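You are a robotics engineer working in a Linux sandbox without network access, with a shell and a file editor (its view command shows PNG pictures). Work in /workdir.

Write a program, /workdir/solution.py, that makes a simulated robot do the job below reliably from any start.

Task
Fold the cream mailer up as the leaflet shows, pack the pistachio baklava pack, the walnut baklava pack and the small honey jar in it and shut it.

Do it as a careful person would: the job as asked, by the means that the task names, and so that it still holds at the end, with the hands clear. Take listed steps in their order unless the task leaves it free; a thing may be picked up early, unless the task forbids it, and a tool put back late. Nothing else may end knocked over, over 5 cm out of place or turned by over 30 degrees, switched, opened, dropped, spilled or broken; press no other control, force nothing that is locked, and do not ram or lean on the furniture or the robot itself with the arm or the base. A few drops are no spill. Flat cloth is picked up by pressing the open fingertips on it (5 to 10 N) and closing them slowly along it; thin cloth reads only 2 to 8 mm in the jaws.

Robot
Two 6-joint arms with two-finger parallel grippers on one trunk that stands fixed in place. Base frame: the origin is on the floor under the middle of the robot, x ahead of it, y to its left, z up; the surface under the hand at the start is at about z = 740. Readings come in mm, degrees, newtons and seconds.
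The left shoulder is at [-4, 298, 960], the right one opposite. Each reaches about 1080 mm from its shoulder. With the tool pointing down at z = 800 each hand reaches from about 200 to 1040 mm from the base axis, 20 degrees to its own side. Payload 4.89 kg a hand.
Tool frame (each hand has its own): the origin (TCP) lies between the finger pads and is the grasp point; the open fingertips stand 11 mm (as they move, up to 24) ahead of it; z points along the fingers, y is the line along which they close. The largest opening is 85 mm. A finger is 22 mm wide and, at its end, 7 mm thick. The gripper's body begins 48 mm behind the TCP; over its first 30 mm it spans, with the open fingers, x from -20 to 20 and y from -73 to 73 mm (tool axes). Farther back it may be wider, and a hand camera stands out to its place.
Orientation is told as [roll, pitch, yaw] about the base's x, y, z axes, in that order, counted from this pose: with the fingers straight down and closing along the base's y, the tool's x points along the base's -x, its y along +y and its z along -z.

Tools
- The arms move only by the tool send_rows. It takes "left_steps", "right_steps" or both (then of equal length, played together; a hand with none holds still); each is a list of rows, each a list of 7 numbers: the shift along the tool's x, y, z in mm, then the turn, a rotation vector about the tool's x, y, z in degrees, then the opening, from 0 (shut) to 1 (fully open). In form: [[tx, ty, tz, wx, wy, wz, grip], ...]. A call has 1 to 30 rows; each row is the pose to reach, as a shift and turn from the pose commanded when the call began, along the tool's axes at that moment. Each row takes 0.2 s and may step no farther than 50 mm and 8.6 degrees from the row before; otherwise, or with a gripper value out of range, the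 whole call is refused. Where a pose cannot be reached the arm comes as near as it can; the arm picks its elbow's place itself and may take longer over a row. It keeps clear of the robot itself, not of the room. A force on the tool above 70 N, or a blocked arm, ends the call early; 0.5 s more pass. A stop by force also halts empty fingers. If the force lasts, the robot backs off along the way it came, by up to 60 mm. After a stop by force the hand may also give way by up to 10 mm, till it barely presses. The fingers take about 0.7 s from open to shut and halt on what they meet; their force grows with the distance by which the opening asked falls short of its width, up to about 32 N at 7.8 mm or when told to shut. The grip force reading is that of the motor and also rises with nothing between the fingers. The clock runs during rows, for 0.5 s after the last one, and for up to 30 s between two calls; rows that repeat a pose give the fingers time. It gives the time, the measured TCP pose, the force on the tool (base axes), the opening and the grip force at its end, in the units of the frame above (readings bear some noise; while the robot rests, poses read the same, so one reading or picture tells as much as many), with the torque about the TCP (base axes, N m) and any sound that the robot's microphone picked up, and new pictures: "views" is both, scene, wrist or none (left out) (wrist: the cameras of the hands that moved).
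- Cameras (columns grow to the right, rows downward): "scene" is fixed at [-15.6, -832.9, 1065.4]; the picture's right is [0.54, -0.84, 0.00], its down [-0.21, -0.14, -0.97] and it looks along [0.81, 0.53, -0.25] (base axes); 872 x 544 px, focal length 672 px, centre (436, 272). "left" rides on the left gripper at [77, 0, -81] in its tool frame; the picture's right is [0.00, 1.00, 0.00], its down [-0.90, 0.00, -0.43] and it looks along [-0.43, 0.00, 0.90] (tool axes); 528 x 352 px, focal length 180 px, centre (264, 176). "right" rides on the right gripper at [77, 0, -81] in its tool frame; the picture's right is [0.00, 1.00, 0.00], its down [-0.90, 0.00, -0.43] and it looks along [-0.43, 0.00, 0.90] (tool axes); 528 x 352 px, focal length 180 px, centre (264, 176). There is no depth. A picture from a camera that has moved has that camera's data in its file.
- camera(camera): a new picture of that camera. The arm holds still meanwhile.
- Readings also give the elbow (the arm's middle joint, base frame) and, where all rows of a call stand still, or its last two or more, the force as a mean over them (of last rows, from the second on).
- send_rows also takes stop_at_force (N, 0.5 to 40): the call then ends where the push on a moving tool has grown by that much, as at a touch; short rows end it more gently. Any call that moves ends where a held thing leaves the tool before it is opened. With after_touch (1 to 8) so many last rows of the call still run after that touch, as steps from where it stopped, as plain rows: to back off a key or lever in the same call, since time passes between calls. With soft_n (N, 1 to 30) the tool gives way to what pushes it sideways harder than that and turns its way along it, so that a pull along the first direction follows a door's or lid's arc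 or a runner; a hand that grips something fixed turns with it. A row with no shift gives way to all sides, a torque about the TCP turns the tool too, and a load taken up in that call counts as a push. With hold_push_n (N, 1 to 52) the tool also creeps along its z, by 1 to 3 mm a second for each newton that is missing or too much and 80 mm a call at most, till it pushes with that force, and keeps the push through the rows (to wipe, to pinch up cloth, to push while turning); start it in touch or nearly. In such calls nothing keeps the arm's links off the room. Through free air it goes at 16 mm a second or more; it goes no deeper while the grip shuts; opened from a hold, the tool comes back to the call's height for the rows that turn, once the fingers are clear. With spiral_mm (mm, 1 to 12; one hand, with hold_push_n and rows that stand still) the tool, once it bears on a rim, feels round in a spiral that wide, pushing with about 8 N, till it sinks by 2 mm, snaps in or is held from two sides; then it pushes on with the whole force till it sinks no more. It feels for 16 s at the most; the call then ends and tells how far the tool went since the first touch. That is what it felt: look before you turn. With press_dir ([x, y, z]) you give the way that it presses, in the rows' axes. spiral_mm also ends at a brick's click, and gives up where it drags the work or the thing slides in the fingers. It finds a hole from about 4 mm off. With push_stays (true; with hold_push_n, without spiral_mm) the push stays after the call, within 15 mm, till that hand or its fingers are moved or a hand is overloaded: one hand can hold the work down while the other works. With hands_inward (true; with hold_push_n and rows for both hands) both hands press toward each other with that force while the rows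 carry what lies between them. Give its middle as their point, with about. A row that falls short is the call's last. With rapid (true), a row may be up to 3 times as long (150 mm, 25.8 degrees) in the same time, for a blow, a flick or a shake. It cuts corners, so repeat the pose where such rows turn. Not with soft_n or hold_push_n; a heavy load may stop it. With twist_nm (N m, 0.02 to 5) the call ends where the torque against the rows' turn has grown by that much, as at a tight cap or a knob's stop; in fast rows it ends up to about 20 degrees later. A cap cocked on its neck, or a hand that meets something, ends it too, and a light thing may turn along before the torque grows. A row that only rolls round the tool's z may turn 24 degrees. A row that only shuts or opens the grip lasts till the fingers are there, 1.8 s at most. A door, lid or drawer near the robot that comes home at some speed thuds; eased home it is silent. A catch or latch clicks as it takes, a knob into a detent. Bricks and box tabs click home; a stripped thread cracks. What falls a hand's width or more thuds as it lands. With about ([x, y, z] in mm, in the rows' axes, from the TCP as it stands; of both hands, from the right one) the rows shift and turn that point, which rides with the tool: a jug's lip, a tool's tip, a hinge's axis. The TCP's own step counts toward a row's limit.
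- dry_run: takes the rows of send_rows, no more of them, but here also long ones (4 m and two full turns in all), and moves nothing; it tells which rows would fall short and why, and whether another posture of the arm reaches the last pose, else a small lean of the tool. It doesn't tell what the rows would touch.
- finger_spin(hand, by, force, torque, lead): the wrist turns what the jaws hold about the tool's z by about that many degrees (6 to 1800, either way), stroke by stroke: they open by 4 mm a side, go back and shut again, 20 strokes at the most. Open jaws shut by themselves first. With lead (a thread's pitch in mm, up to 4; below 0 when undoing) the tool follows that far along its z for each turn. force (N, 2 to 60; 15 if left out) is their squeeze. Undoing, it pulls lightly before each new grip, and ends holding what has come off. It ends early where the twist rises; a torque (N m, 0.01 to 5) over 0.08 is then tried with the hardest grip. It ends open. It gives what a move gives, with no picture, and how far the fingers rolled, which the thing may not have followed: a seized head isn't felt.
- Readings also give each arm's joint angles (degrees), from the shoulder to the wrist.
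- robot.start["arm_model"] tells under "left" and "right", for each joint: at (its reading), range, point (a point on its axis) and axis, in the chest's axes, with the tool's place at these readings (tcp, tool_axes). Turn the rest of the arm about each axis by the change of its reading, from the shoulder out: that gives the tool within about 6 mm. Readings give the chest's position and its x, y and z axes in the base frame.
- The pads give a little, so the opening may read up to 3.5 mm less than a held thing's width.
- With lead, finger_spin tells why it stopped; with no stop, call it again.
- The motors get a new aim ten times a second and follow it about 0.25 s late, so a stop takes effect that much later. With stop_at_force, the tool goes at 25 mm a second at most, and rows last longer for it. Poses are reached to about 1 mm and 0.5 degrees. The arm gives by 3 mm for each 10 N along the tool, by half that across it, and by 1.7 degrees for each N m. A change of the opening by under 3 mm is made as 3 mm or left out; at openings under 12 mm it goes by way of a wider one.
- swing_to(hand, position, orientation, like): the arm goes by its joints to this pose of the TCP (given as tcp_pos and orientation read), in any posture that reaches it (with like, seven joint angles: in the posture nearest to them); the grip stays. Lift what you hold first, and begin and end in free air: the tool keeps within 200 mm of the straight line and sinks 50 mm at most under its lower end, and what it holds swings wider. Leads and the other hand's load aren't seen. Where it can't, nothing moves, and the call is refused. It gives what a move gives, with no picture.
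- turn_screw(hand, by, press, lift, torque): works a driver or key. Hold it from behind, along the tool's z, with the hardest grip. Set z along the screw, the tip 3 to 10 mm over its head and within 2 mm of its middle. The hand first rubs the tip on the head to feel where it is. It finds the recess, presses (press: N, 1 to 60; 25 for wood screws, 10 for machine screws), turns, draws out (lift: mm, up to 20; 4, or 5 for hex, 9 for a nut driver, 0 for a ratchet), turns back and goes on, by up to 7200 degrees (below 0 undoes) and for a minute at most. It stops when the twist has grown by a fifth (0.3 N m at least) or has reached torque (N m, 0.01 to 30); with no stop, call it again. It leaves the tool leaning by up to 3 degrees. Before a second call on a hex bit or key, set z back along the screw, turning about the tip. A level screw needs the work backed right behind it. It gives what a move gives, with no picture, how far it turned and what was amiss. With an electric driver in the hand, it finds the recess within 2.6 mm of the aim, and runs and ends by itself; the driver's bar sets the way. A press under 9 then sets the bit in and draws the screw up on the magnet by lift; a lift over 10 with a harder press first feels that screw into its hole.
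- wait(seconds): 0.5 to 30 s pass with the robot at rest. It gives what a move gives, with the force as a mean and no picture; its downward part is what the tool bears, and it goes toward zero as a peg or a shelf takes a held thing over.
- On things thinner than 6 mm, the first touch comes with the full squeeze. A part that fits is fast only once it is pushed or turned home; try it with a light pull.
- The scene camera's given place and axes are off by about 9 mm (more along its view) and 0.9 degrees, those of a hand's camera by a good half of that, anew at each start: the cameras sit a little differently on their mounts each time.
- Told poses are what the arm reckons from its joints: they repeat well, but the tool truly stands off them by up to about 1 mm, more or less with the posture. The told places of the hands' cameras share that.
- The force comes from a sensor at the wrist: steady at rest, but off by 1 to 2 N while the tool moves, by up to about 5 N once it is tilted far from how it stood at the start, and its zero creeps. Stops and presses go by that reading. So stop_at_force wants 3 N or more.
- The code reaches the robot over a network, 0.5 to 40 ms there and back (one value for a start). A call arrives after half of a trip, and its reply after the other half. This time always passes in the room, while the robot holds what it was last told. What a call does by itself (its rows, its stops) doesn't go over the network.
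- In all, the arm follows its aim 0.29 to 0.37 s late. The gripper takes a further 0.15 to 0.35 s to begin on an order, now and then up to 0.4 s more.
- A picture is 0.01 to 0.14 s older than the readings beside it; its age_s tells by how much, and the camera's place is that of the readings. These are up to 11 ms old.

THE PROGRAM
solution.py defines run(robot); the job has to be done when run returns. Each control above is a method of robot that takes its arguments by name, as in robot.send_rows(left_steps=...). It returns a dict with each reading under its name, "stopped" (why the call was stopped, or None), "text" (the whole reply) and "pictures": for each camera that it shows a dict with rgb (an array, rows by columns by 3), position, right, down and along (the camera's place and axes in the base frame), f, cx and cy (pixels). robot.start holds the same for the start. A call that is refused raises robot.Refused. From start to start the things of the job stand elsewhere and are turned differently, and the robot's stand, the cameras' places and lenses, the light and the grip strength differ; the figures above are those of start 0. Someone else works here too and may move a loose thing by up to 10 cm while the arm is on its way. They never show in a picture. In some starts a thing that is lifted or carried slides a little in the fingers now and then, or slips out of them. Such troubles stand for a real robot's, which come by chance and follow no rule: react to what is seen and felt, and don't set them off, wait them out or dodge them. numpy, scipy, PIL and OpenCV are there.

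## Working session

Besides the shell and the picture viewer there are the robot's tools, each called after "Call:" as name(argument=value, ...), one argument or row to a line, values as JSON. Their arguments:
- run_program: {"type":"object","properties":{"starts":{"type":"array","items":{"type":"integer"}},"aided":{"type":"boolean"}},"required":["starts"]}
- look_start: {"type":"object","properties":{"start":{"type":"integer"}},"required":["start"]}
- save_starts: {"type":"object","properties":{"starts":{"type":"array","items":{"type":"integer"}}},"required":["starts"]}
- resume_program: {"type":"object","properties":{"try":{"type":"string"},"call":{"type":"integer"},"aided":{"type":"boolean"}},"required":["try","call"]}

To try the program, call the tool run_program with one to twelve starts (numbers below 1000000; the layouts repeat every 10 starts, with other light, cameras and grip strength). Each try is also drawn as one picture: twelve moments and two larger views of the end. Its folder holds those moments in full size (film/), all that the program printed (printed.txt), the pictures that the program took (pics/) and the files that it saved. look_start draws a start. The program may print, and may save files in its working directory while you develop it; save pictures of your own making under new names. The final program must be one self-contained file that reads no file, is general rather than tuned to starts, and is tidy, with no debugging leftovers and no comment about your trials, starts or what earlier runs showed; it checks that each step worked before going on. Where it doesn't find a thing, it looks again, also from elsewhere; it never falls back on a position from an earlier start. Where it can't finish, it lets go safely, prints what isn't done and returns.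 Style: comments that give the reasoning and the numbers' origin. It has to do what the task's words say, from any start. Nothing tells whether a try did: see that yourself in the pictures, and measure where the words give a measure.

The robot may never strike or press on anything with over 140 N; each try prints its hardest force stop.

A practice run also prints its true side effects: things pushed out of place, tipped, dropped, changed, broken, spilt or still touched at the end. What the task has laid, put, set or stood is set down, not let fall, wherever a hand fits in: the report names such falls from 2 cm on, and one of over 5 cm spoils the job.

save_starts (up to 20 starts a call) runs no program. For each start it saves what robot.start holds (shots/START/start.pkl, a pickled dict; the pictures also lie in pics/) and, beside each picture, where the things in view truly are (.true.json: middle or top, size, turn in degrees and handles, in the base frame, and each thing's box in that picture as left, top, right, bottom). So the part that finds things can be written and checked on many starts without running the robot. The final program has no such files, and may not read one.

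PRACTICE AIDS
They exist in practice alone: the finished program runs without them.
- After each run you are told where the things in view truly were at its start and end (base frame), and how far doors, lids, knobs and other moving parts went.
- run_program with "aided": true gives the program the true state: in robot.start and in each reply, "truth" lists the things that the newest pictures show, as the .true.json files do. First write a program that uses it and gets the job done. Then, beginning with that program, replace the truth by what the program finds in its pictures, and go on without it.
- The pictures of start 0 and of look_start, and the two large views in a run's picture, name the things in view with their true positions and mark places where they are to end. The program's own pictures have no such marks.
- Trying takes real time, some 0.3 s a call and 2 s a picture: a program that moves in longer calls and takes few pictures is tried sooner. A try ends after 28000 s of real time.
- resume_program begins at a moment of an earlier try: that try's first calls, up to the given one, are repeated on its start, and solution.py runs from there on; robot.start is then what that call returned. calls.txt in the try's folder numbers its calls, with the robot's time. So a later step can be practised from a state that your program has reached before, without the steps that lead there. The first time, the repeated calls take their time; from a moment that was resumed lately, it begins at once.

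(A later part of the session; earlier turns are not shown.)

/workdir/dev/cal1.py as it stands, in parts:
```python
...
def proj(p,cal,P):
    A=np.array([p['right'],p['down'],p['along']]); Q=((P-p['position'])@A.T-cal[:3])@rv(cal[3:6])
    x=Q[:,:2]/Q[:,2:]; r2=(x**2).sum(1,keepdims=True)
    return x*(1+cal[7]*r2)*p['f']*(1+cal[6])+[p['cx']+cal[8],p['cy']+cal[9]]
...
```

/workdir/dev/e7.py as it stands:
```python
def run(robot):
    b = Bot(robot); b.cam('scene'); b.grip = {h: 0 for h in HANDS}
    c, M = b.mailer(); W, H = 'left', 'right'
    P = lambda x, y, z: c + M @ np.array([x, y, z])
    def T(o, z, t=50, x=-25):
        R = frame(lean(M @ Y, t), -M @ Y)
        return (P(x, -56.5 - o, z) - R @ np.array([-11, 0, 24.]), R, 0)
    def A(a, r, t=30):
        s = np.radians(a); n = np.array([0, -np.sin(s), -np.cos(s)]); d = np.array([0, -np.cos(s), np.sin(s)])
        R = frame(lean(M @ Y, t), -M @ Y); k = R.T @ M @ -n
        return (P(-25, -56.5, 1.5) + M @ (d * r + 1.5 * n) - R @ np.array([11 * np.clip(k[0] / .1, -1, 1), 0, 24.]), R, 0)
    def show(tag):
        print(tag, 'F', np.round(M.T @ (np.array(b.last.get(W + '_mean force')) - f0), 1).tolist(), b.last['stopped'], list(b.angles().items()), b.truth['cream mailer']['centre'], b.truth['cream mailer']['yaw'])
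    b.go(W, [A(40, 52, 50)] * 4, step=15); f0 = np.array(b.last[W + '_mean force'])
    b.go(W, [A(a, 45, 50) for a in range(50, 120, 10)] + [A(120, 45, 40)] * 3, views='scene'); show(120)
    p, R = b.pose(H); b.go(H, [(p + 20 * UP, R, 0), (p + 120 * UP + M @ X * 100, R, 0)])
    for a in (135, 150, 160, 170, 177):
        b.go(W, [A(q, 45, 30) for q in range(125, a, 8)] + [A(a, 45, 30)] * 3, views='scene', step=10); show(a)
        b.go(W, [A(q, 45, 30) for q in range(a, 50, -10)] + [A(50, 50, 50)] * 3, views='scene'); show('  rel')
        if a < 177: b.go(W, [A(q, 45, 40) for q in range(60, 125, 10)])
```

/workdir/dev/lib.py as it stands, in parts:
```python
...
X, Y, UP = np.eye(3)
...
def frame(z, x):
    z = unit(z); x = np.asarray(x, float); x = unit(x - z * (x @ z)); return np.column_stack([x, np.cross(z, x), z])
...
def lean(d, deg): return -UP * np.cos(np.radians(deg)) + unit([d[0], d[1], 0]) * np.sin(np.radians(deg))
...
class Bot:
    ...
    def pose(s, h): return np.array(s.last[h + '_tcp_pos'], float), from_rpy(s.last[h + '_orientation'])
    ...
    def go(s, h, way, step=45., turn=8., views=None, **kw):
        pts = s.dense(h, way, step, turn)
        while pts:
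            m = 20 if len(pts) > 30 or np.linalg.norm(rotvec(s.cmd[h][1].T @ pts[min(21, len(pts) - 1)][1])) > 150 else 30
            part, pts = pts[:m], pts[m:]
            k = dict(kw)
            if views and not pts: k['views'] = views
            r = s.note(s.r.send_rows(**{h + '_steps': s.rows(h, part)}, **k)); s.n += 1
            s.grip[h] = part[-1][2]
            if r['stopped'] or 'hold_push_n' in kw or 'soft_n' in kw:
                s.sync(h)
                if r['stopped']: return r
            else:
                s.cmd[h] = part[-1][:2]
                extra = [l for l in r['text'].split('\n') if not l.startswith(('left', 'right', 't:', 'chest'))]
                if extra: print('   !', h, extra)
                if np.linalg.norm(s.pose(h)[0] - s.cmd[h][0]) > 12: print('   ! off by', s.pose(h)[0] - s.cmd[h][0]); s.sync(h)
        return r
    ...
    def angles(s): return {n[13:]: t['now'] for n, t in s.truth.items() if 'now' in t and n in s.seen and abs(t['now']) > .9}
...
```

Call:
resume_program(
  try="008_start8",
  call=27,
  aided=true,
)

```text
start 8: the program ran to its end; ended at 116 s after 18 calls; force stops 0; side effects: none; picture: runs/010_start8/film.png
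truly, at the start (base frame, mm): cream mailer middle [699.0, -322.0, 741.0], turned -126.0 degrees; pistachio baklava pack middle [934.0, -87.0, 754.0], turned -95.0 degrees; cream mailer inside top [702.0, -324.0, 743.0], turned -126.0 degrees; walnut baklava pack middle [978.0, -278.0, 754.0], turned -11.0 degrees; small honey jar middle [618.0, -639.0, 756.0], turned -164.0 degrees; cream mailer right front ear middle [562.0, -365.0, 741.0], turned to -0.0 degrees (shut 90.0, open 0.0); cream mailer right inner wall middle [587.0, -477.0, 741.0], turned to 0.0 degrees (shut 90.0, open 0.0); cream mailer right wall top middle [607.0, -450.0, 741.0], turned to 0.0 degrees (shut 90.0, open 0.0); cream mailer right outer wall middle [626.0, -422.0, 741.0], turned to -0.0 degrees (shut 90.0, open 0.0); cream mailer left front ear middle [697.0, -178.0, 741.0], turned to -0.0 degrees (shut 90.0, open 0.0); cream mailer front wall middle [629.0, -271.0, 741.0], turned to 0.0 degrees (shut 90.0, open 0.0); cream mailer right back ear middle [701.0, -465.0, 741.0], turned to 0.0 degrees (shut 90.0, open 0.0); cream mailer left wall top middle [791.0, -194.0, 741.0], turned to 0.0 degrees (shut 90.0, open 0.0); cream mailer left inner wall middle [811.0, -167.0, 741.0], turned to 0.0 degrees (shut 90.0, open 0.0); cream mailer left outer wall middle [772.0, -221.0, 741.0], turned to -0.0 degrees (shut 90.0, open 0.0)
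truly, at the end (base frame, mm): cream mailer middle [762.0, -390.0, 742.0], turned -131.0 degrees; pistachio baklava pack middle [934.0, -87.0, 754.0], turned -95.0 degrees; cream mailer inside top [765.0, -393.0, 743.0], turned -131.0 degrees; walnut baklava pack middle [986.0, -282.0, 754.0], turned -11.0 degrees; small honey jar middle [618.0, -639.0, 756.0], turned -164.0 degrees; cream mailer right front ear middle [633.0, -430.0, 767.0], turned to 0.0 degrees (shut 90.0, open 0.0); cream mailer front wall middle [709.0, -343.0, 768.0], turned to 61.2 degrees (shut 90.0, open 0.0); cream mailer left front ear middle [785.0, -257.0, 767.0], turned to -0.0 degrees (shut 90.0, open 0.0); cream mailer right wall top middle [658.0, -509.0, 742.0], turned to -0.0 degrees (shut 90.0, open 0.0); cream mailer right outer wall middle [680.0, -483.0, 742.0], turned to 0.0 degrees (shut 90.0, open 0.0); cream mailer right inner wall middle [636.0, -534.0, 742.0], turned to 0.0 degrees (shut 90.0, open 0.0); cream mailer left outer wall middle [844.0, -297.0, 742.0], turned to -0.0 degrees (shut 90.0, open 0.0); cream mailer right back ear middle [750.0, -533.0, 742.0], turned to 0.5 degrees (shut 90.0, open 0.0); cream mailer left wall top middle [867.0, -272.0, 742.0], turned to -0.0 degrees (shut 90.0, open 0.0); cream mailer left inner wall middle [889.0, -247.0, 742.0], turned to 0.0 degrees (shut 90.0, open 0.0); cream mailer back wall middle [827.0, -448.0, 742.0], turned to 0.0 degrees (shut 90.0, open 0.0)
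truly, parts that move: cream mailer right front ear turns from 90 (shut) to 0 (open) degrees: -0 at the start, -0 to -0 on the way, 0 at the end; cream mailer right inner wall turns from 90 (shut) to 0 (open) degrees: 0 at the start, 0 to 0 on the way, 0 at the end; cream mailer right wall top turns from 90 (shut) to 0 (open) degrees: 0 at the start, 0 to 0 on the way, -0 at the end; cream mailer right outer wall turns from 90 (shut) to 0 (open) degrees: -0 at the start, -0 to 0.7 on the way, 0 at the end; cream mailer left front ear turns from 90 (shut) to 0 (open) degrees: -0 at the start, -0 to -0 on the way, -0 at the end; cream mailer front wall turns from 90 (shut) to 0 (open) degrees: 0 at the start, 0 to 119.4 on the way, 61.2 at the end; cream mailer right back ear turns from 90 (shut) to 0 (open) degrees: 0 at the start, 0 to 0.5 on the way, 0.5 at the end; cream mailer left wall top turns from 90 (shut) to 0 (open) degrees: 0 at the start, 0 to 0 on the way, -0 at the end
120 F [0.5, -2.8, 0.9] None [('front wall', 119.4)] [712.0, -328.0, 741.0] -135.0
135 F [-0.2, -0.3, -0.0] None [('front wall', 62.4)] [743.0, -366.0, 742.0] -137.0
  rel F [-0.2, -0.1, 0.3] None [('front wall', 61.2)] [743.0, -366.0, 742.0] -137.0
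150 F [0.0, -0.4, -0.3] None [('front wall', 61.2)] [754.0, -381.0, 742.0] -133.0
  rel F [0.1, -0.1, 0.6] None [('front wall', 61.2)] [754.0, -381.0, 742.0] -133.0
160 F [-0.4, -0.6, 0.1] None [('front wall', 63.6)] [761.0, -389.0, 742.0] -131.0
  rel F [-0.2, -0.3, 0.6] None [('front wall', 61.2)] [761.0, -389.0, 742.0] -131.0
170 F [-0.1, -0.2, 0.3] None [('front wall', 61.2)] [762.0, -390.0, 742.0] -131.0
  rel F [-0.2, 0.0, 0.6] None [('front wall', 61.2)] [762.0, -390.0, 742.0] -131.0
177 F [-0.3, -0.2, 0.4] None [('front wall', 61.2)] [762.0, -390.0, 742.0] -131.0
  rel F [-0.6, -0.2, 0.5] None [('front wall', 61.2)] [762.0, -390.0, 742.0] -131.0
```

```bash
cd /workdir; cat >> dev/lib.py <<'E'
def hold(b, h, tip, R, n=15, up=60):
    p = tip - 24 * R[:, 2]
    b.go(h, [(p + up * UP, R, 0), (p + 12 * UP, R, 0)])
    b.go(h, [(p - 5 * UP, R, 0)], stop_at_force=4)
    b.go(h, [(b.cmd[h][0], R, 0)] * 6, hold_push_n=n, press_dir=list(map(float, R.T @ -UP)), push_stays=True)
E
sed -i "s/if not l.startswith(('left', 'right', 't:', 'chest'))\]/if not l.startswith(('left', 'right', 't:', 'chest', 'stops so', 'pictures', 'Pictures'))]/" dev/lib.py
python3 - <<'E'
s=open('/workdir/dev/e7.py').read()
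s=s.replace("    b.go(W, [A(40, 52, 50)]","    p, R = b.pose(H); b.go(H, [(p + 20 * UP, R, 0)]); hold(b, H, P(45, 42, 3), frame(lean(-M @ X, 25), M @ X), 30, 30)\n    b.go(W, [A(40, 52, 50)]")
s=s.replace("    p, R = b.pose(H); b.go(H, [(p + 20 * UP, R, 0), (p + 120 * UP + M @ X * 100, R, 0)])\n","")
open('/workdir/dev/e7.py','w').write(s)
E
cat dev/lib.py dev/e7.py > solution.py
```

```text
(no output)
```

Call:
resume_program(
  try="008_start8",
  call=27,
  aided=true,
)

```text
start 8: the program ran to its end; ended at 120 s after 21 calls; force stops 0; side effects: gift box is still touched; picture: runs/011_start8/film.png
truly, at the start (base frame, mm): cream mailer middle [699.0, -322.0, 741.0], turned -126.0 degrees; pistachio baklava pack middle [934.0, -87.0, 754.0], turned -95.0 degrees; cream mailer inside top [702.0, -324.0, 743.0], turned -126.0 degrees; walnut baklava pack middle [978.0, -278.0, 754.0], turned -11.0 degrees; small honey jar middle [618.0, -639.0, 756.0], turned -164.0 degrees; cream mailer right front ear middle [562.0, -365.0, 741.0], turned to -0.0 degrees (shut 90.0, open 0.0); cream mailer right inner wall middle [587.0, -477.0, 741.0], turned to 0.0 degrees (shut 90.0, open 0.0); cream mailer right wall top middle [607.0, -450.0, 741.0], turned to 0.0 degrees (shut 90.0, open 0.0); cream mailer right outer wall middle [626.0, -422.0, 741.0], turned to -0.0 degrees (shut 90.0, open 0.0); cream mailer left front ear middle [697.0, -178.0, 741.0], turned to -0.0 degrees (shut 90.0, open 0.0); cream mailer front wall middle [629.0, -271.0, 741.0], turned to 0.0 degrees (shut 90.0, open 0.0); cream mailer right back ear middle [701.0, -465.0, 741.0], turned to 0.0 degrees (shut 90.0, open 0.0); cream mailer left wall top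 middle [791.0, -194.0, 741.0], turned to 0.0 degrees (shut 90.0, open 0.0); cream mailer left inner wall middle [811.0, -167.0, 741.0], turned to 0.0 degrees (shut 90.0, open 0.0); cream mailer left outer wall middle [772.0, -221.0, 741.0], turned to -0.0 degrees (shut 90.0, open 0.0)
truly, at the end (base frame, mm): cream mailer middle [731.0, -338.0, 741.0], turned -148.0 degrees; pistachio baklava pack middle [934.0, -87.0, 754.0], turned -95.0 degrees; walnut baklava pack middle [985.0, -281.0, 754.0], turned -11.0 degrees; small honey jar middle [618.0, -639.0, 756.0], turned -164.0 degrees; cream mailer front wall middle [699.0, -289.0, 772.0], turned to 86.5 degrees (shut 90.0, open 0.0); cream mailer right back ear middle [680.0, -472.0, 742.0], turned to 0.5 degrees (shut 90.0, open 0.0); cream mailer back wall middle [777.0, -411.0, 742.0], turned to 0.2 degrees (shut 90.0, open 0.0); cream mailer right outer wall middle [626.0, -404.0, 742.0], turned to 0.1 degrees (shut 90.0, open 0.0); cream mailer right wall top middle [597.0, -422.0, 742.0], turned to -0.0 degrees (shut 90.0, open 0.0); cream mailer right front ear middle [600.0, -344.0, 770.0], turned to -16.5 degrees (shut 90.0, open 0.0); cream mailer right inner wall middle [569.0, -440.0, 742.0], turned to -0.0 degrees (shut 90.0, open 0.0); cream mailer left front ear middle [792.0, -222.0, 770.0], turned to -16.5 degrees (shut 90.0, open 0.0); cream mailer right lid wing middle [735.0, -540.0, 742.0], turned to 0.4 degrees (shut 90.0, open 0.0); cream mailer lid middle [823.0, -483.0, 742.0], turned to -0.3 degrees (shut 90.0, open 0.0); cream mailer left outer wall middle [835.0, -271.0, 742.0], turned to 0.7 degrees (shut 90.0, open 0.0); cream mailer left lid wing middle [912.0, -428.0, 742.0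], turned to 0.0 degrees (shut 90.0, open 0.0)
truly, parts that move: cream mailer right front ear turns from 90 (shut) to 0 (open) degrees: -0 at the start, -37.9 to -0 on the way, -16.5 at the end; cream mailer right inner wall turns from 90 (shut) to 0 (open) degrees: 0 at the start, 0 to 0 on the way, -0 at the end; cream mailer right wall top turns from 90 (shut) to 0 (open) degrees: 0 at the start, 0 to 0 on the way, -0 at the end; cream mailer right outer wall turns from 90 (shut) to 0 (open) degrees: -0 at the start, -0 to 0.7 on the way, 0.1 at the end; cream mailer left front ear turns from 90 (shut) to 0 (open) degrees: -0 at the start, -37.9 to -0 on the way, -16.5 at the end; cream mailer front wall turns from 90 (shut) to 0 (open) degrees: 0 at the start, 0 to 149.7 on the way, 86.5 at the end; cream mailer right back ear turns from 90 (shut) to 0 (open) degrees: 0 at the start, 0 to 0.5 on the way, 0.5 at the end; cream mailer left wall top turns from 90 (shut) to 0 (open) degrees: 0 at the start, 0 to 0 on the way, -0 at the end
120 F [-0.4, -3.0, 0.1] None [('front wall', 118.9)] [712.0, -328.0, 741.0] -136.0
135 F [-0.1, -3.1, 1.9] None [('front wall', 134.0)] [712.0, -328.0, 741.0] -136.0
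  rel F [0.0, -0.1, 0.5] None [('front wall', 70.2)] [712.0, -328.0, 741.0] -136.0
150 F [-1.2, -8.8, 4.6] None [('front wall', 141.5), ('right front ear', -13.7), ('left front ear', -13.7)] [719.0, -332.0, 741.0] -140.0
  rel F [-0.1, -0.1, 0.6] None [('front wall', 77.4)] [720.0, -332.0, 741.0] -140.0
160 F [-1.1, -9.0, 6.0] None [('front wall', 143.0), ('right front ear', -17.3), ('left front ear', -17.3)] [728.0, -337.0, 741.0] -146.0
  rel F [-0.0, -0.2, 0.8] None [('front wall', 81.0), ('right front ear', -3.8), ('left front ear', -3.8)] [728.0, -337.0, 741.0] -146.0
170 F [0.6, -10.9, 12.4] None [('front wall', 147.5), ('right front ear', -28.3), ('left front ear', -28.3), ('left outer wall', 1.4)] [730.0, -338.0, 741.0] -147.0
  rel F [-0.1, -0.4, 0.5] None [('front wall', 84.1), ('right front ear', -10.6), ('left front ear', -10.6), ('left outer wall', 1.0)] [730.0, -338.0, 741.0] -147.0
177 F [0.3, -13.0, 17.1] None [('front wall', 149.7), ('right front ear', -37.9), ('left front ear', -37.9)] [731.0, -338.0, 741.0] -148.0
  rel F [-0.1, -0.1, 0.7] None [('front wall', 86.5), ('right front ear', -16.5), ('left front ear', -16.5)] [731.0, -338.0, 741.0] -148.0
```

View /workdir/view/tab.png

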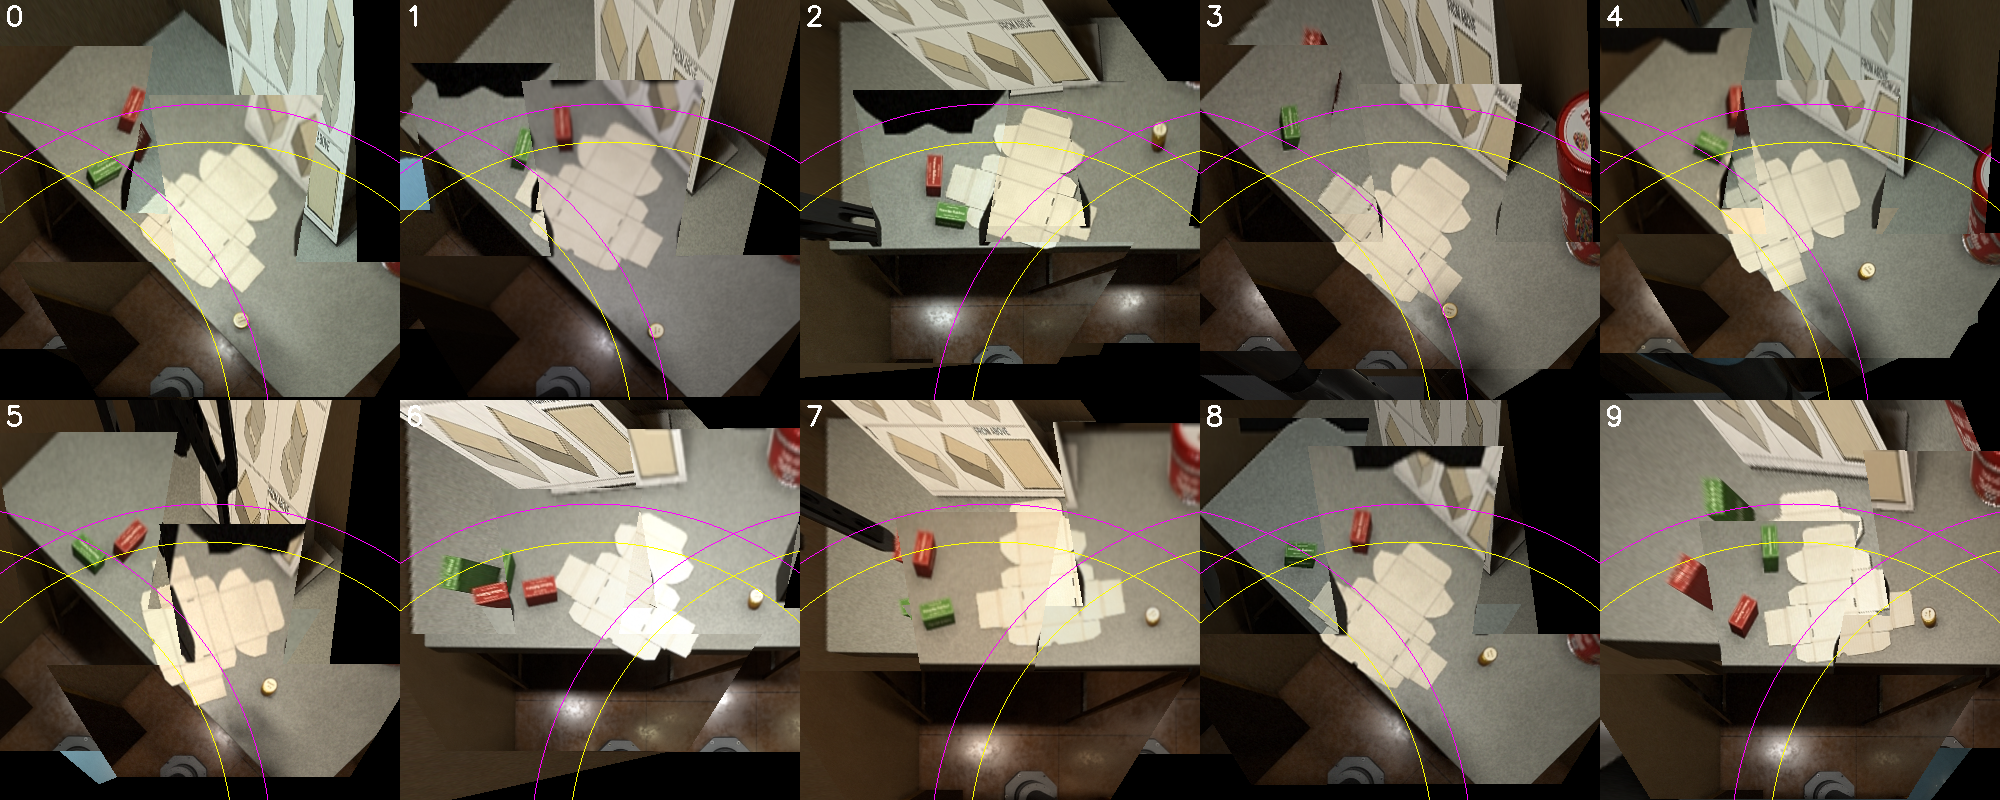

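```bash
mkdir -p /workdir/src && cd /workdir && cat > src/10_geom.py <<'E'
import cv2
import numpy as np
from scipy.optimize import least_squares
from scipy.spatial.transform import Rotation

# ---------------------------------------------------------------- geometry (mm, degrees)

X, Y, Z = np.eye(3)
TABLE = 740.0
HANDS = ('left', 'right')
OTHER = {'left': 'right', 'right': 'left'}
HAND_OF = {-1: 'left', 1: 'right'}      # each hand works on its own side of the box
TOOL_DOWN = np.diag([-1.0, 1.0, -1.0])  # tool axes at orientation [0, 0, 0]


class Trouble(Exception):
    """A step cannot be finished."""


def norm(v):
    return float(np.linalg.norm(v))


def unit(v):
    return np.asarray(v, float) / norm(v)


def wrap(angle, period=360):
    return (angle + period / 2) % period - period / 2


def turn(axis, angle):
    return cv2.Rodrigues(unit(axis) * np.radians(angle))[0]


def turn_vector(R):
    return Rotation.from_matrix(R).as_rotvec(degrees=True)


def axes_from(along, camera):
    """Tool axes with the fingers pointing `along` and the camera's side toward `camera`."""
    z = unit(along)
    x = unit(np.asarray(camera, float) - z * (z @ camera))
    return np.column_stack([x, np.cross(z, x), z])


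def leaning(direction, angle):
    """Finger direction that is `angle` off straight down, toward a level direction."""
    a = np.radians(angle)
    return unit([direction[0], direction[1], 0]) * np.sin(a) - Z * np.cos(a)


def on_table(pose, points):
    """Base-frame place of points given relative to a pose (x, y, yaw) on the table."""
    return np.asarray(points, float) @ turn(Z, pose[2]).T + [pose[0], pose[1], TABLE]


def relative(pose, points):
    return (np.asarray(points, float) - [pose[0], pose[1], TABLE]) @ turn(Z, pose[2])


def along_outline(corners, spacing):
    """Points along a closed counter-clockwise outline, and their outward normals."""
    points, normals = [], []
    for a, b in zip(corners, np.roll(corners, -1, axis=0)):
        n = max(1, round(norm(b - a) / spacing))
        d = unit(b - a)
        points += [a + (b - a) * (i + 0.5) / n for i in range(n)]
        normals += [(d[1], -d[0])] * n
    return np.array(points), np.array(normals)


def depth_in(corners, points):
    """How far plane points lie inside a convex counter-clockwise outline (below 0: outside)."""
    sides = np.roll(corners, -1, axis=0) - corners
    inward = sides[:, ::-1] * [-1, 1] / np.linalg.norm(sides, axis=1, keepdims=True)
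    return (points[..., :2] @ inward.T - (corners * inward).sum(1)).min(-1)


# ---------------------------------------------------------------- the arms
# Lengths from the arm model: upper arm 425, forearm 392, then offsets of 134 and 100,
# and 242 from the last wrist joint to the TCP.

SHOULDER = {'left': np.array([60.0, 420, 960]), 'right': np.array([60.0, -420, 960])}
WRIST_SIDE = {'left': -134.0, 'right': 134.0}
FULL_STRETCH = 425.0 + 392.0


def wrist_link(hand, tcp, along):
    """Direction of the 100 mm wrist link, and the forearm's end as seen from the shoulder."""
    wrist = tcp - 242 * along - SHOULDER[hand]
    side = WRIST_SIDE[hand]
    swing = np.arctan2(wrist[1], wrist[0]) - np.arcsin(side / max(140, norm(wrist[:2])))
    across = np.array([-np.sin(swing), np.cos(swing), 0])
    link = unit(np.cross(along, across))
    return link, wrist - side * across - 100 * link


def stretch(hand, tcp, R):
    return norm(wrist_link(hand, tcp, R[:, 2])[1])


def spin_of(hand, tcp, R):
    """Angle of the last joint: 0 with the camera toward the arm, stops at 175 either way."""
    back = -wrist_link(hand, tcp, R[:, 2])[0]
    return np.degrees(np.arctan2(np.cross(back, R[:, 0]) @ R[:, 2], back @ R[:, 0]))


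def with_spin(hand, tcp, along, spin):
    return axes_from(along, turn(along, spin) @ -wrist_link(hand, tcp, along)[0])


def tip_ahead(gap):
    """Fingertips ahead of the TCP: 11 when open, 24 when shut, on links 57.5 long."""
    return np.sqrt(57.5 ** 2 - (gap / 2 - 5.5) ** 2) - 33.1
E
cat > src/20_card.py <<'E'


# ---------------------------------------------------------------- the mailer
# Box frame: origin on the table under the middle of the floor, x to the right, y toward the
# lid. Panels are given as they lie in the flat blank, measured in pictures from above.

CARD = 3.0
WALL_Y, LID_Y, TUCK_Y = 56.5, 117.5, 226.8      # creases across the blank
EAR_X, WING_X = 89.7, 81.2                      # creases along it
OUTER_X, TOP_X, INNER_X = 93.3, 154.2, 161.1


def convex(points):
    return cv2.convexHull(np.array(points, np.float32))[:, 0].astype(float)


def build_panels():
    """name: (parent, point on the crease, crease axis, outline); parents come first."""
    def both(half):
        return [(s * x, y) for x, y in half for s in (1, -1)]

    def panel(parent, crease, away, outline):
        return parent, np.array([*crease, CARD / 2]), np.cross(away, Z), convex(outline)

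    panels = {
        'floor': panel(None, (0, 0), X, both([(OUTER_X, -WALL_Y), (OUTER_X, WALL_Y)])),
        'front': panel('floor', (0, -WALL_Y), -Y, both([(EAR_X, -WALL_Y), (EAR_X, -LID_Y)])),
        'back': panel('floor', (0, WALL_Y), Y, both([(EAR_X, WALL_Y), (EAR_X, LID_Y)])),
        'lid': panel('back', (0, LID_Y), Y, both([(WING_X, LID_Y), (WING_X, TUCK_Y)])),
        'tuck': panel('lid', (0, TUCK_Y), Y, both([(77.5, TUCK_Y), (77.3, 264), (72, 277), (59, 282)])),
    }
    ear = [(EAR_X, 60), (142, 60), (142, 100), (117, 114), (EAR_X, 115.5)]
    wing = [(WING_X, 119.5), (101, 126.5), (113, 137), (124.5, 151), (133.8, 168),
            (133.8, 202.5), (WING_X, 221)]
    for s in (1, -1):
        def side(parent, x, outline):
            return panel(parent, (s * x, 0), s * X, [(s * a, b) for a, b in outline])

        def strip(x0, half0, x1, half1):
            return [(x0, -half0), (x0, half0), (x1, -half1), (x1, half1)]

        panels['front ear', s] = side('front', EAR_X, [(x, -y) for x, y in ear])
        panels['back ear', s] = side('back', EAR_X, ear)
        panels['wing', s] = side('lid', WING_X, wing)
        panels['outer', s] = side('floor', OUTER_X, strip(OUTER_X, 58, TOP_X, 58))
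        panels['top', s] = side(('outer', s), TOP_X, strip(TOP_X, 54, INNER_X, 54))
        panels['inner', s] = side(('top', s), INNER_X, strip(INNER_X, 53.8, 220, 51))
    return panels


PANELS = build_panels()


def placed(angles):
    """For each panel the turn and shift that carry it from the flat blank to its folded place."""
    frames = {None: (np.eye(3), np.zeros(3))}
    for name, (parent, crease, axis, _) in PANELS.items():
        R, t = frames[parent]
        fold = turn(axis, angles.get(name, 0.0))
        frames[name] = R @ fold, t + R @ (crease - fold @ crease)
    return frames


def flat_outline(spacing):
    """Points and outward normals on the rim of the flat blank, away from cuts between panels."""
    rim = [along_outline(p[3], spacing) for p in PANELS.values()]
    points, normals = (np.vstack(part) for part in zip(*rim))
    free = np.all([depth_in(p[3], points + 6 * normals) < -1 for p in PANELS.values()], axis=0)
    free &= np.hypot(points[:, 0], points[:, 1] + LID_Y) > 14      # the thumb notch
    free &= (abs(points[:, 0]) < 219) | (abs(abs(points[:, 1]) - 30) > 13)      # the tabs
    n = free.sum()
    return np.c_[points[free], np.full(n, CARD)], np.c_[normals[free], np.zeros(n)]


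RIM, RIM_NORMALS = flat_outline(5)
E
cat > src/30_vision.py <<'E'


# ---------------------------------------------------------------- pictures

class View:
    """A picture, with its camera moved by `fix` (3 shifts, 3 turns, in the camera's axes)."""

    def __init__(self, camera, picture, fix=np.zeros(6)):
        self.camera, self.picture = camera, picture
        self.rgb = np.asarray(picture['rgb'], np.float32)
        self.light = cv2.GaussianBlur(self.rgb[..., 0], (0, 0), 0.6)   # cream is brightest in red
        self.focus = picture['f']
        self.centre = np.array([picture['cx'], picture['cy']]) - 0.5
        self.correct(fix)

    def correct(self, fix):
        told = np.array([self.picture[k] for k in ('right', 'down', 'along')], float)
        self.eye = np.asarray(self.picture['position'], float) + fix[:3] @ told
        self.axes = cv2.Rodrigues(np.radians(fix[3:]))[0].T @ told

    def project(self, points):
        q = (points - self.eye) @ self.axes.T
        return q[..., :2] / np.maximum(q[..., 2:], 1.0) * self.focus + self.centre

    def ground(self, pixels, height):
        """Where the rays through pixels meet the level `height` over the table."""
        flat = (np.asarray(pixels, float) - self.centre) / self.focus
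        rays = flat @ self.axes[:2] + self.axes[2]
        return self.eye + rays * (TABLE + height - self.eye[2]) / np.minimum(rays[..., 2:], -1e-3)

    def shows(self, pixels, margin=4):
        """Pixels inside the picture and clear of the hand's own open fingers."""
        u, v = pixels[..., 0], pixels[..., 1]
        rows, columns = self.light.shape
        inside = (u > margin) & (v > margin) & (u < columns - margin) & (v < rows - margin)
        if self.camera == 'scene':
            return inside
        across, below = abs(u - self.centre[0]) / self.focus, (v - self.centre[1]) / self.focus
        return inside & ((below < 0.13) | ((across < 0.3) & (below < 0.6)))

    def sample(self, image, pixels):
        at = np.clip(pixels, -9, 9999).astype(np.float32)
        return cv2.remap(image, at, None, cv2.INTER_LINEAR, borderMode=cv2.BORDER_REPLICATE)

    def edges(self, points, normals, reach):
        """For rim points, the steepest drop of light within `reach` pixels along the normal.

        Gives the pixels of the drops, the picture's normals there and which were found.
        """
        pixels = self.project(points)
        tangent = self.project(points + np.cross(Z, normals)) - pixels
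        across = tangent[:, ::-1] * [1, -1] / (np.linalg.norm(tangent, axis=1, keepdims=True) + 1e-9)
        across *= np.sign(((self.project(points + normals) - pixels) * across).sum(1))[:, None]
        steps = np.arange(-reach - 1, reach + 1.01, 0.25)
        light = self.sample(self.light, pixels[:, None] + across[:, None] * steps[:, None])
        drop = light[:, :-6] - light[:, 6:]
        best = drop.argmax(1)
        each = np.arange(len(best))
        found = (best > 0) & (best < drop.shape[1] - 1) & self.shows(pixels)
        found &= drop[each, best] > 0.08 * light[each, best] + 3
        best = best.clip(1, drop.shape[1] - 2)
        a, b, c = (drop[each, best + k] for k in (-1, 0, 1))
        offset = steps[best + 3] + 0.125 * (a - c) / np.minimum(a - 2 * b + c, -1e-6)
        return pixels + across * offset.clip(-reach, reach)[:, None], across, found


def robust_step(misfit, x, scale, prior):
    """One Gauss-Newton step on misfit(x) in pixels; misfits beyond `scale` count less and less."""
    def stacked(v):
        return np.concatenate([misfit(v), prior(v)])

    now = stacked(x)
    slope = np.array([(stacked(x + e * 1e-3) - now) / 1e-3 for e in np.eye(len(x))]).T
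    weight = np.ones(len(now))
    n = len(now) - len(prior(x))
    weight[:n] = 1 / np.sqrt(1 + (now[:n] / scale) ** 2)
    return x - np.linalg.lstsq(slope * weight[:, None], now * weight, rcond=None)[0]


CELL = 6.0      # mm a cell in the maps from above


def slope_map(view):
    """Grid over the work area, and at each cell the direction in which the light rises."""
    grid = np.stack(np.meshgrid(np.arange(250, 1350, CELL), np.arange(-900, 900, CELL)), -1)
    pixels = view.project(np.dstack([grid, np.full(grid.shape[:2], TABLE)]))
    light = cv2.GaussianBlur(np.log(view.sample(view.light, pixels) + 20), (0, 0), 1.0)
    slope = np.dstack(np.gradient(light)[::-1])
    seen = cv2.erode(view.shows(pixels).astype(np.uint8), np.ones((5, 5), np.uint8))
    # Capped, so that a faint edge in dim light counts as much as a glaring one.
    return grid, slope / np.hypot(np.linalg.norm(slope, axis=2), 0.04)[..., None] * seen[..., None]


def search_blank(view):
    """Pose at which the flat blank's rim best meets dark-to-light steps, and that match (0..1)."""
    grid, slope = slope_map(view)
    slope = cv2.GaussianBlur(slope.astype(np.float32), (0, 0), 1.0)
    half = int(300 / CELL)
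    best = (-1, None)
    for yaw in range(-180, 180, 3):
        R = turn(Z, yaw)
        cells = np.round((RIM @ R.T)[:, :2] / CELL).astype(int) + half
        stamp = np.zeros((2 * half + 1, 2 * half + 1, 2), np.float32)
        np.add.at(stamp, (cells[:, 1], cells[:, 0]), -(RIM_NORMALS @ R.T)[:, :2] / len(RIM))
        match = sum(cv2.filter2D(slope[..., k], -1, stamp[..., k], borderType=cv2.BORDER_CONSTANT)
                    for k in (0, 1))
        cell = np.unravel_index(match.argmax(), match.shape)
        best = max(best, (match[cell], (*grid[cell], yaw)), key=lambda b: b[0])
    return np.array(best[1]), best[0]


def rim_edges(view, pose, reach):
    return view.edges(on_table(pose, RIM), RIM_NORMALS @ turn(Z, pose[2]).T, reach)


def rim_misfit(view, pose, edges):
    pixels, across, found = edges
    return ((view.project(on_table(pose, RIM[found])) - pixels[found]) * across[found]).sum(1)


def fit_blank(view, pose):
    """Pose of the flat blank refined on its rim, and the share of the rim that agrees."""
    for reach in (10, 8, 6, 4, 3, 2, 2):
        edges, start = rim_edges(view, pose, reach), pose
        for _ in range(2):
            pose = robust_step(lambda p: rim_misfit(view, p, edges), pose, reach / 3,
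                               lambda p: (p - start) / 30)
    return pose, (abs(rim_misfit(view, pose, edges)) < 1.5).sum() / len(RIM)


def calibrate(views, poses):
    """Both hand cameras' fixes and the blank's pose, from views of the blank lying still.

    `poses` are the views' own fits. Also gives the worst view's median misfit in pixels.
    """
    told_error = np.tile([5, 5, 5, 0.5, 0.5, 0.5], 2)    # as stated for the hand cameras
    yaws = poses[0][2] + wrap(np.array(poses)[:, 2] - poses[0][2])
    x = np.r_[np.mean(poses, axis=0)[:2], yaws.mean(), np.zeros(12)]

    def fixes(v):
        return dict(zip(HANDS, v[3:].reshape(2, 6)))

    def misfits(v):
        for view in views:
            view.correct(fixes(v)[view.camera])
        return [rim_misfit(view, v[:3], e) for view, e in zip(views, edges)]

    for reach in (5, 4, 3, 2, 2, 1.5):
        edges = [rim_edges(view, pose, reach) for view, pose in zip(views, poses)]
        for _ in range(3):
            x = robust_step(lambda v: np.concatenate(misfits(v)), x, reach / 4,
                            lambda v: v[3:] / told_error)
        worst = max(np.median(abs(m)) if len(m) > 20 else 9 for m in misfits(x))
        poses = [x[:3]] * len(views)
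    return fixes(x), x[:3], worst


def find_table_edge(views, blank):
    """The table's edge nearest the robot, as a pose on it whose y points onto the table."""
    maps = [slope_map(view) for view in views]
    points = maps[0][0].reshape(-1, 2) - blank[:2]
    slope = sum(m[1] for m in maps).reshape(-1, 2)
    near = np.linalg.norm(points, axis=1) < 500
    points, slope = points[near], slope[near]
    facing = np.degrees(np.arctan2(blank[1], blank[0])) - 90
    best = (-1, None)
    for yaw in facing + np.arange(-75, 75, 1.0):
        inward = turn(Z, yaw)[:2, 1]
        votes, bins = np.histogram(points @ inward, np.arange(-420, 0, CELL), weights=slope @ inward)
        spot = blank[:2] + inward * (bins[votes.argmax()] + CELL / 2)
        best = max(best, (votes.max(), (*spot, yaw)), key=lambda b: b[0])
    edge = np.array(best[1])
    line = np.outer(np.arange(-450, 450, 5.0), X)
    for reach in (8, 5, 3, 2, 2):
        hits = []
        for view in views:
            points = on_table(edge, line)
            pixels, _, found = view.edges(points, np.tile(-turn(Z, edge[2])[:, 1], (len(line), 1)), reach)
            found &= np.all([depth_in(p[3], relative(blank, points)) < -12 for p in PANELS.values()], axis=0)
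            if found.any():
                hits.append(relative(edge, view.ground(pixels[found], 0))[:, :2])
        if sum(map(len, hits)) < 60:
            return None
        hits = np.vstack(hits)
        fit = least_squares(lambda k: k[0] + k[1] * hits[:, 0] - hits[:, 1], [0, 0], loss='cauchy').x
        edge = np.r_[on_table(edge, fit[0] * Y)[:2], edge[2] + np.degrees(np.arctan(fit[1]))]
    return edge
E
cat > dev/load.py <<'E'
import glob,pickle,json,sys,time
exec(''.join(open(f).read() for f in sorted(glob.glob('/workdir/src/*.py'))))
np.set_printoptions(precision=1,suppress=True,linewidth=170)
def shot(s):
    th={}
    for f in glob.glob(f'/workdir/shots/{s}/pics/*.true.json'):
        for t in json.load(open(f))['things']: th[t['name']]=t
    return pickle.load(open(f'/workdir/shots/{s}/start.pkl','rb')),th
def tp(t): return np.array([*t['centre'][:2],t['yaw']])
def dp(a,b): d=np.array(a,float)-b; d[2]=wrap(d[2]); return d
E
cat > dev/t1.py <<'E'
exec(open('dev/load.py').read())
for s in range(20):
    st,th=shot(s); o=[]
    for c in ('scene','left','right'):
        p,q=search_blank(View(c,st['pictures'][c])); o.append('%s %.2f %s'%(c[0],q,dp(p,tp(th['cream mailer'])).round().astype(int)))
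    print(s,*o)
for s in (2,5,8):
    k=pickle.load(open(f'runs/009_start{s}/keep.pkl','rb')); T=tp(k['truth']['cream mailer']); V=[View(h,p) for h,p,_ in k['views']]; P=[]
    for v in V:
        p,q=search_blank(v); p2,q2=fit_blank(v,p); P.append(p2); print('   %.2f %.2f'%(q,q2),dp(p2,T),end='')
    t=time.time(); fx,p,w=calibrate(V,P); print('\n',s,dp(p,T),w,fx,time.time()-t)
    print(find_table_edge(V,p),[find_table_edge([v],p) for v in V])
E
time python3 dev/t1.py
```

```text
0 s 0.45 [-39  -2  -1] l 0.34 [-321  400   56] r 0.38 [ 9 -2 -1]
1 s 0.78 [-23   5   2] l 0.28 [-47 149 167] r 0.38 [ 7 -7 -1]
2 s 0.76 [ 0 -1 -1] l 0.27 [-540  191   41] r 0.31 [ -96 -265 -163]
3 s 0.70 [46 15 -1] l 0.34 [-272  417   53] r 0.56 [10 -3 -1]
4 s 0.77 [-11 -18   0] l 0.35 [-5  0  0] r 0.56 [7 6 0]
5 s 0.55 [-41 -12   1] l 0.39 [ -5 -12   1] r 0.31 [ 1 -6  1]
6 s 0.75 [ 3 38  1] l 0.34 [ 3 -4 -2] r 0.43 [3 2 1]
7 s 0.74 [27 15 -1] l 0.28 [-495  111   77] r 0.30 [ -99 -261  167]
8 s 0.80 [1 4 0] l 0.43 [-11  -8   0] r 0.64 [ 7 -8  0]
9 s 0.47 [68 61 -2] l 0.30 [-454   79   79] r 0.31 [ -58 -281  166]
10 s 0.71 [-15  -2  -1] l 0.32 [-327  394   56] r 0.28 [-375   58  176]
11 s 0.58 [-29  -7   2] l 0.35 [-359  389   44] r 0.36 [-11  -1  -1]
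12 s 0.74 [-12 -19  -1] l 0.31 [-420   -7 -175] r 0.35 [ -84 -295 -163]
13 s 0.68 [-14   3  -1] l 0.35 [-272  387   53] r 0.31 [-230   57   -7]
14 s 0.68 [31 30  0] l 0.32 [-371  306   78] r 0.58 [-5  0  0]
15 s 0.80 [ 7 12  1] l 0.34 [-317  366   88] r 0.48 [1 6 1]
16 s 0.64 [27 38  1] l 0.30 [-441  -22 -161] r 0.31 [-417 -274  115]
17 s 0.58 [-9 -9 -1] l 0.33 [-495  105   53] r 0.32 [15 -3  2]
18 s 0.75 [-17  10   0] l 0.43 [ 1 10  0] r 0.27 [-263  -62   33]
19 s 0.73 [-4 31  1] l 0.29 [-70 235 172] r 0.31 [ -58 -275  166]
   0.72 0.90 [ 2.4 -0.4  0.2]   0.52 0.53 [ 1.8 -3.2  0.3]   0.59 0.38 [-0.9 -0.4  0.1]   0.45 0.42 [-1.8 -5.   0.5]   0.72 0.95 [-2.5 -5.1 -0.3]   0.64 0.89 [-6.  -0.1 -0.3]   0.63 0.67 [ 3.9 -3.1 -0.4]
 2 [ 1.5 -1.7 -0.5] 0.7310359477107681 {'left': array([-0.5,  1.9, -5.7,  0.1, -0.3,  0.7]), 'right': array([ 2.3,  3.4,  6.9,  0.1, -0.1, -0.2])} 0.15070390701293945
[663.4 335.8 -90. ] [array([663.1, 335.8, -90. ]), None, None, None, array([663.3, 335.8, -89.9]), None, array([664.4, 338.1, -90. ])]
   0.69 0.81 [ 6.5 -8.1 -0. ]   0.66 0.58 [-6.7 -6.3  0.1]   0.57 0.47 [ 8.5  3.9 -0.1]   0.42 0.39 [ 7.6 -4.6 -0.3]   0.64 0.41 [-1.1  2.8  0.1]   0.49 0.25 [11.8  0.2 -1.8]   0.53 0.30 [-1.  -1.3  0.1]
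 5 [-0.6  0.7  0.3] 0.7544260123976548 {'left': array([ 1.5,  0.1,  9.7,  0.9, -0.3, -0.7]), 'right': array([ 4.6, -2.9, -8.5,  0.4,  0.4, -0.1])} 0.14853596687316895
[ 605.  -258.5 -135. ] [array([ 608.3, -255.1, -134.9]), None, array([ 608.5, -255.3, -135. ]), array([ 607.2, -257.4, -135. ]), array([ 606.1, -256.3, -135.3]), None, None]
   0.72 0.95 [ 1.7 -6.5  0.1]   0.54 0.73 [-4.8 -3.   0.2]   0.62 0.87 [ 5.4 -1.1  0.1]   0.48 0.68 [ 0.7 -5.3 -0. ]   0.81 1.00 [-13.1   3.5   0.1]   0.59 0.77 [-4.5 15.7  0.2]   0.58 0.51 [-2.3 -6.  -0.2]
 8 [ 0.4 -0.7  0.3] 1.0986425265835034 {'left': array([10.1,  4.8,  8.7, -0.7, -0.4, -0.2]), 'right': array([ 2.8,  1.3,  0.3,  0.5,  0.4, -0. ])} 0.14082813262939453
[ 621.1 -245.  -134.9] [array([ 621.1, -245. , -134.8]), None, array([ 621.4, -245.3, -134.8]), None, array([ 620.2, -244.1, -135.1]), None, None]
real	0m55.991s
user	0m56.394s
sys	0m0.280s
```

```bash
cd /workdir; cat > dev/t2.py <<'E'
exec(open('dev/load.py').read())
np.set_printoptions(precision=2)
for s in (2,5,8):
    k=pickle.load(open(f'runs/009_start{s}/keep.pkl','rb')); V=[View(h,p) for h,p,_ in k['views']]; P=[]
    T=tp(k['truth']['cream mailer'])
    for v in V: P.append(fit_blank(v,T)[0])
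    fx,p,w=calibrate(V,P); print(s,dp(p,T))
    for v,kv in zip(V,k['views']):
        x=fx[v.camera].copy(); v.correct(x); m0=np.median(abs(rim_misfit(v,p,rim_edges(v,p,4))))
        def mf(x): v.correct(x); return rim_misfit(v,p,e)
        for reach in (5,4,3,2,2):
            v.correct(x); e=rim_edges(v,p,reach)
            for _ in range(3): x=robust_step(mf,x,reach/4,lambda x:x/50)
        print('  ',v.camera,x,'%.2f -> %.2f'%(m0,np.median(abs(mf(x)))),e[2].sum(),v.picture['age_s'],v.picture['f'],(kv[2][1].T@(v.picture['position']-kv[2][0])))
E
python3 dev/t2.py
```

```text
2 [ 1.52 -1.68 -0.49]
   left [ 0.42  2.07 -5.51  0.08 -0.4   0.65] 0.11 -> 0.10 308 0.036 180.0 [ 75.5   -2.   -82.07]
   left [-0.64  3.07 -5.62  0.27 -0.35  0.64] 0.21 -> 0.10 242 0.019 180.0 [ 74.87   1.48 -81.97]
   left [-0.68  2.95 -5.35  0.17 -0.31  0.7 ] 0.14 -> 0.12 265 0.042 180.0 [ 78.49  -2.02 -82.13]
   left [-0.61  2.19 -5.8   0.12 -0.24  0.68] 0.14 -> 0.12 211 0.049 180.0 [ 75.23  -1.61 -81.61]
   right [ 1.61  1.98  5.3  -0.05 -0.17 -0.03] 0.25 -> 0.12 294 0.046 180.0 [ 76.13   1.43 -82.07]
   right [ 3.44  3.41  6.08 -0.24 -0.3  -0.08] 0.73 -> 0.09 279 0.029 180.0 [ 77.98   1.17 -82.02]
   right [ 2.96 -0.43  4.   -0.09 -0.02  0.02] 0.66 -> 0.13 280 0.016 180.0 [ 75.3   -0.22 -82.04]
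5 [-0.57  0.65  0.33]
   right [ 5.57 -1.11 -7.68  0.57  0.33 -0.1 ] 0.16 -> 0.13 285 0.026 180.0 [ 77.83  -0.34 -82.16]
   right [ 5.12 -2.41 -8.27  0.49  0.42 -0.12] 0.16 -> 0.13 281 0.045 180.0 [ 76.84  -1.02 -82.26]
   right [ 4.54 -3.46 -8.55  0.32  0.36 -0.08] 0.23 -> 0.16 240 0.039 180.0 [ 77.4    0.82 -82.14]
   right [ 5.28 -1.8  -8.47  0.62  0.31 -0.08] 0.18 -> 0.13 186 0.035 180.0 [ 77.45  -0.36 -82.36]
   left [-1.09 -1.73 10.3   0.7  -0.05 -0.67] 0.18 -> 0.12 306 0.032 180.0 [ 76.6    2.2  -81.68]
   left [-2.91 -1.31 11.02  0.42 -0.04 -0.63] 0.59 -> 0.12 237 0.051 180.0 [ 78.45   1.   -82.1 ]
   left [-0.67 -0.78 10.21  0.78  0.3  -0.53] 0.79 -> 0.11 258 0.022 180.0 [ 75.11   0.2  -81.87]
8 [ 0.4  -0.7   0.26]
   right [ 4.43  1.85  0.86  0.53  0.19 -0.03] 0.15 -> 0.12 294 0.028 180.0 [ 76.97  -1.2  -82.53]
   right [ 3.32  0.64  0.19  0.4   0.3  -0.  ] 0.14 -> 0.13 226 0.032 180.0 [ 75.74  -0.51 -82.47]
   right [2.26 2.7  0.82 0.6  0.41 0.01] 0.20 -> 0.15 269 0.031 180.0 [ 78.24  -0.49 -82.37]
   right [ 2.83  1.47  0.32  0.51  0.38 -0.03] 0.13 -> 0.12 208 0.035 180.0 [ 76.7   -1.18 -82.79]
   left [ 5.73  4.86  8.26 -0.67  0.04 -0.07] 0.23 -> 0.14 308 0.038 180.0 [ 79.01   0.86 -82.79]
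   left [ 9.84  6.47  8.64 -0.56 -0.01 -0.1 ] 1.13 -> 0.10 238 0.033 180.0 [ 78.18  -1.87 -82.72]
   left [ 4.96  2.39  6.63 -0.51  0.1  -0.06] 0.74 -> 0.12 239 0.038 180.0 [ 76.83   2.58 -82.85]
```

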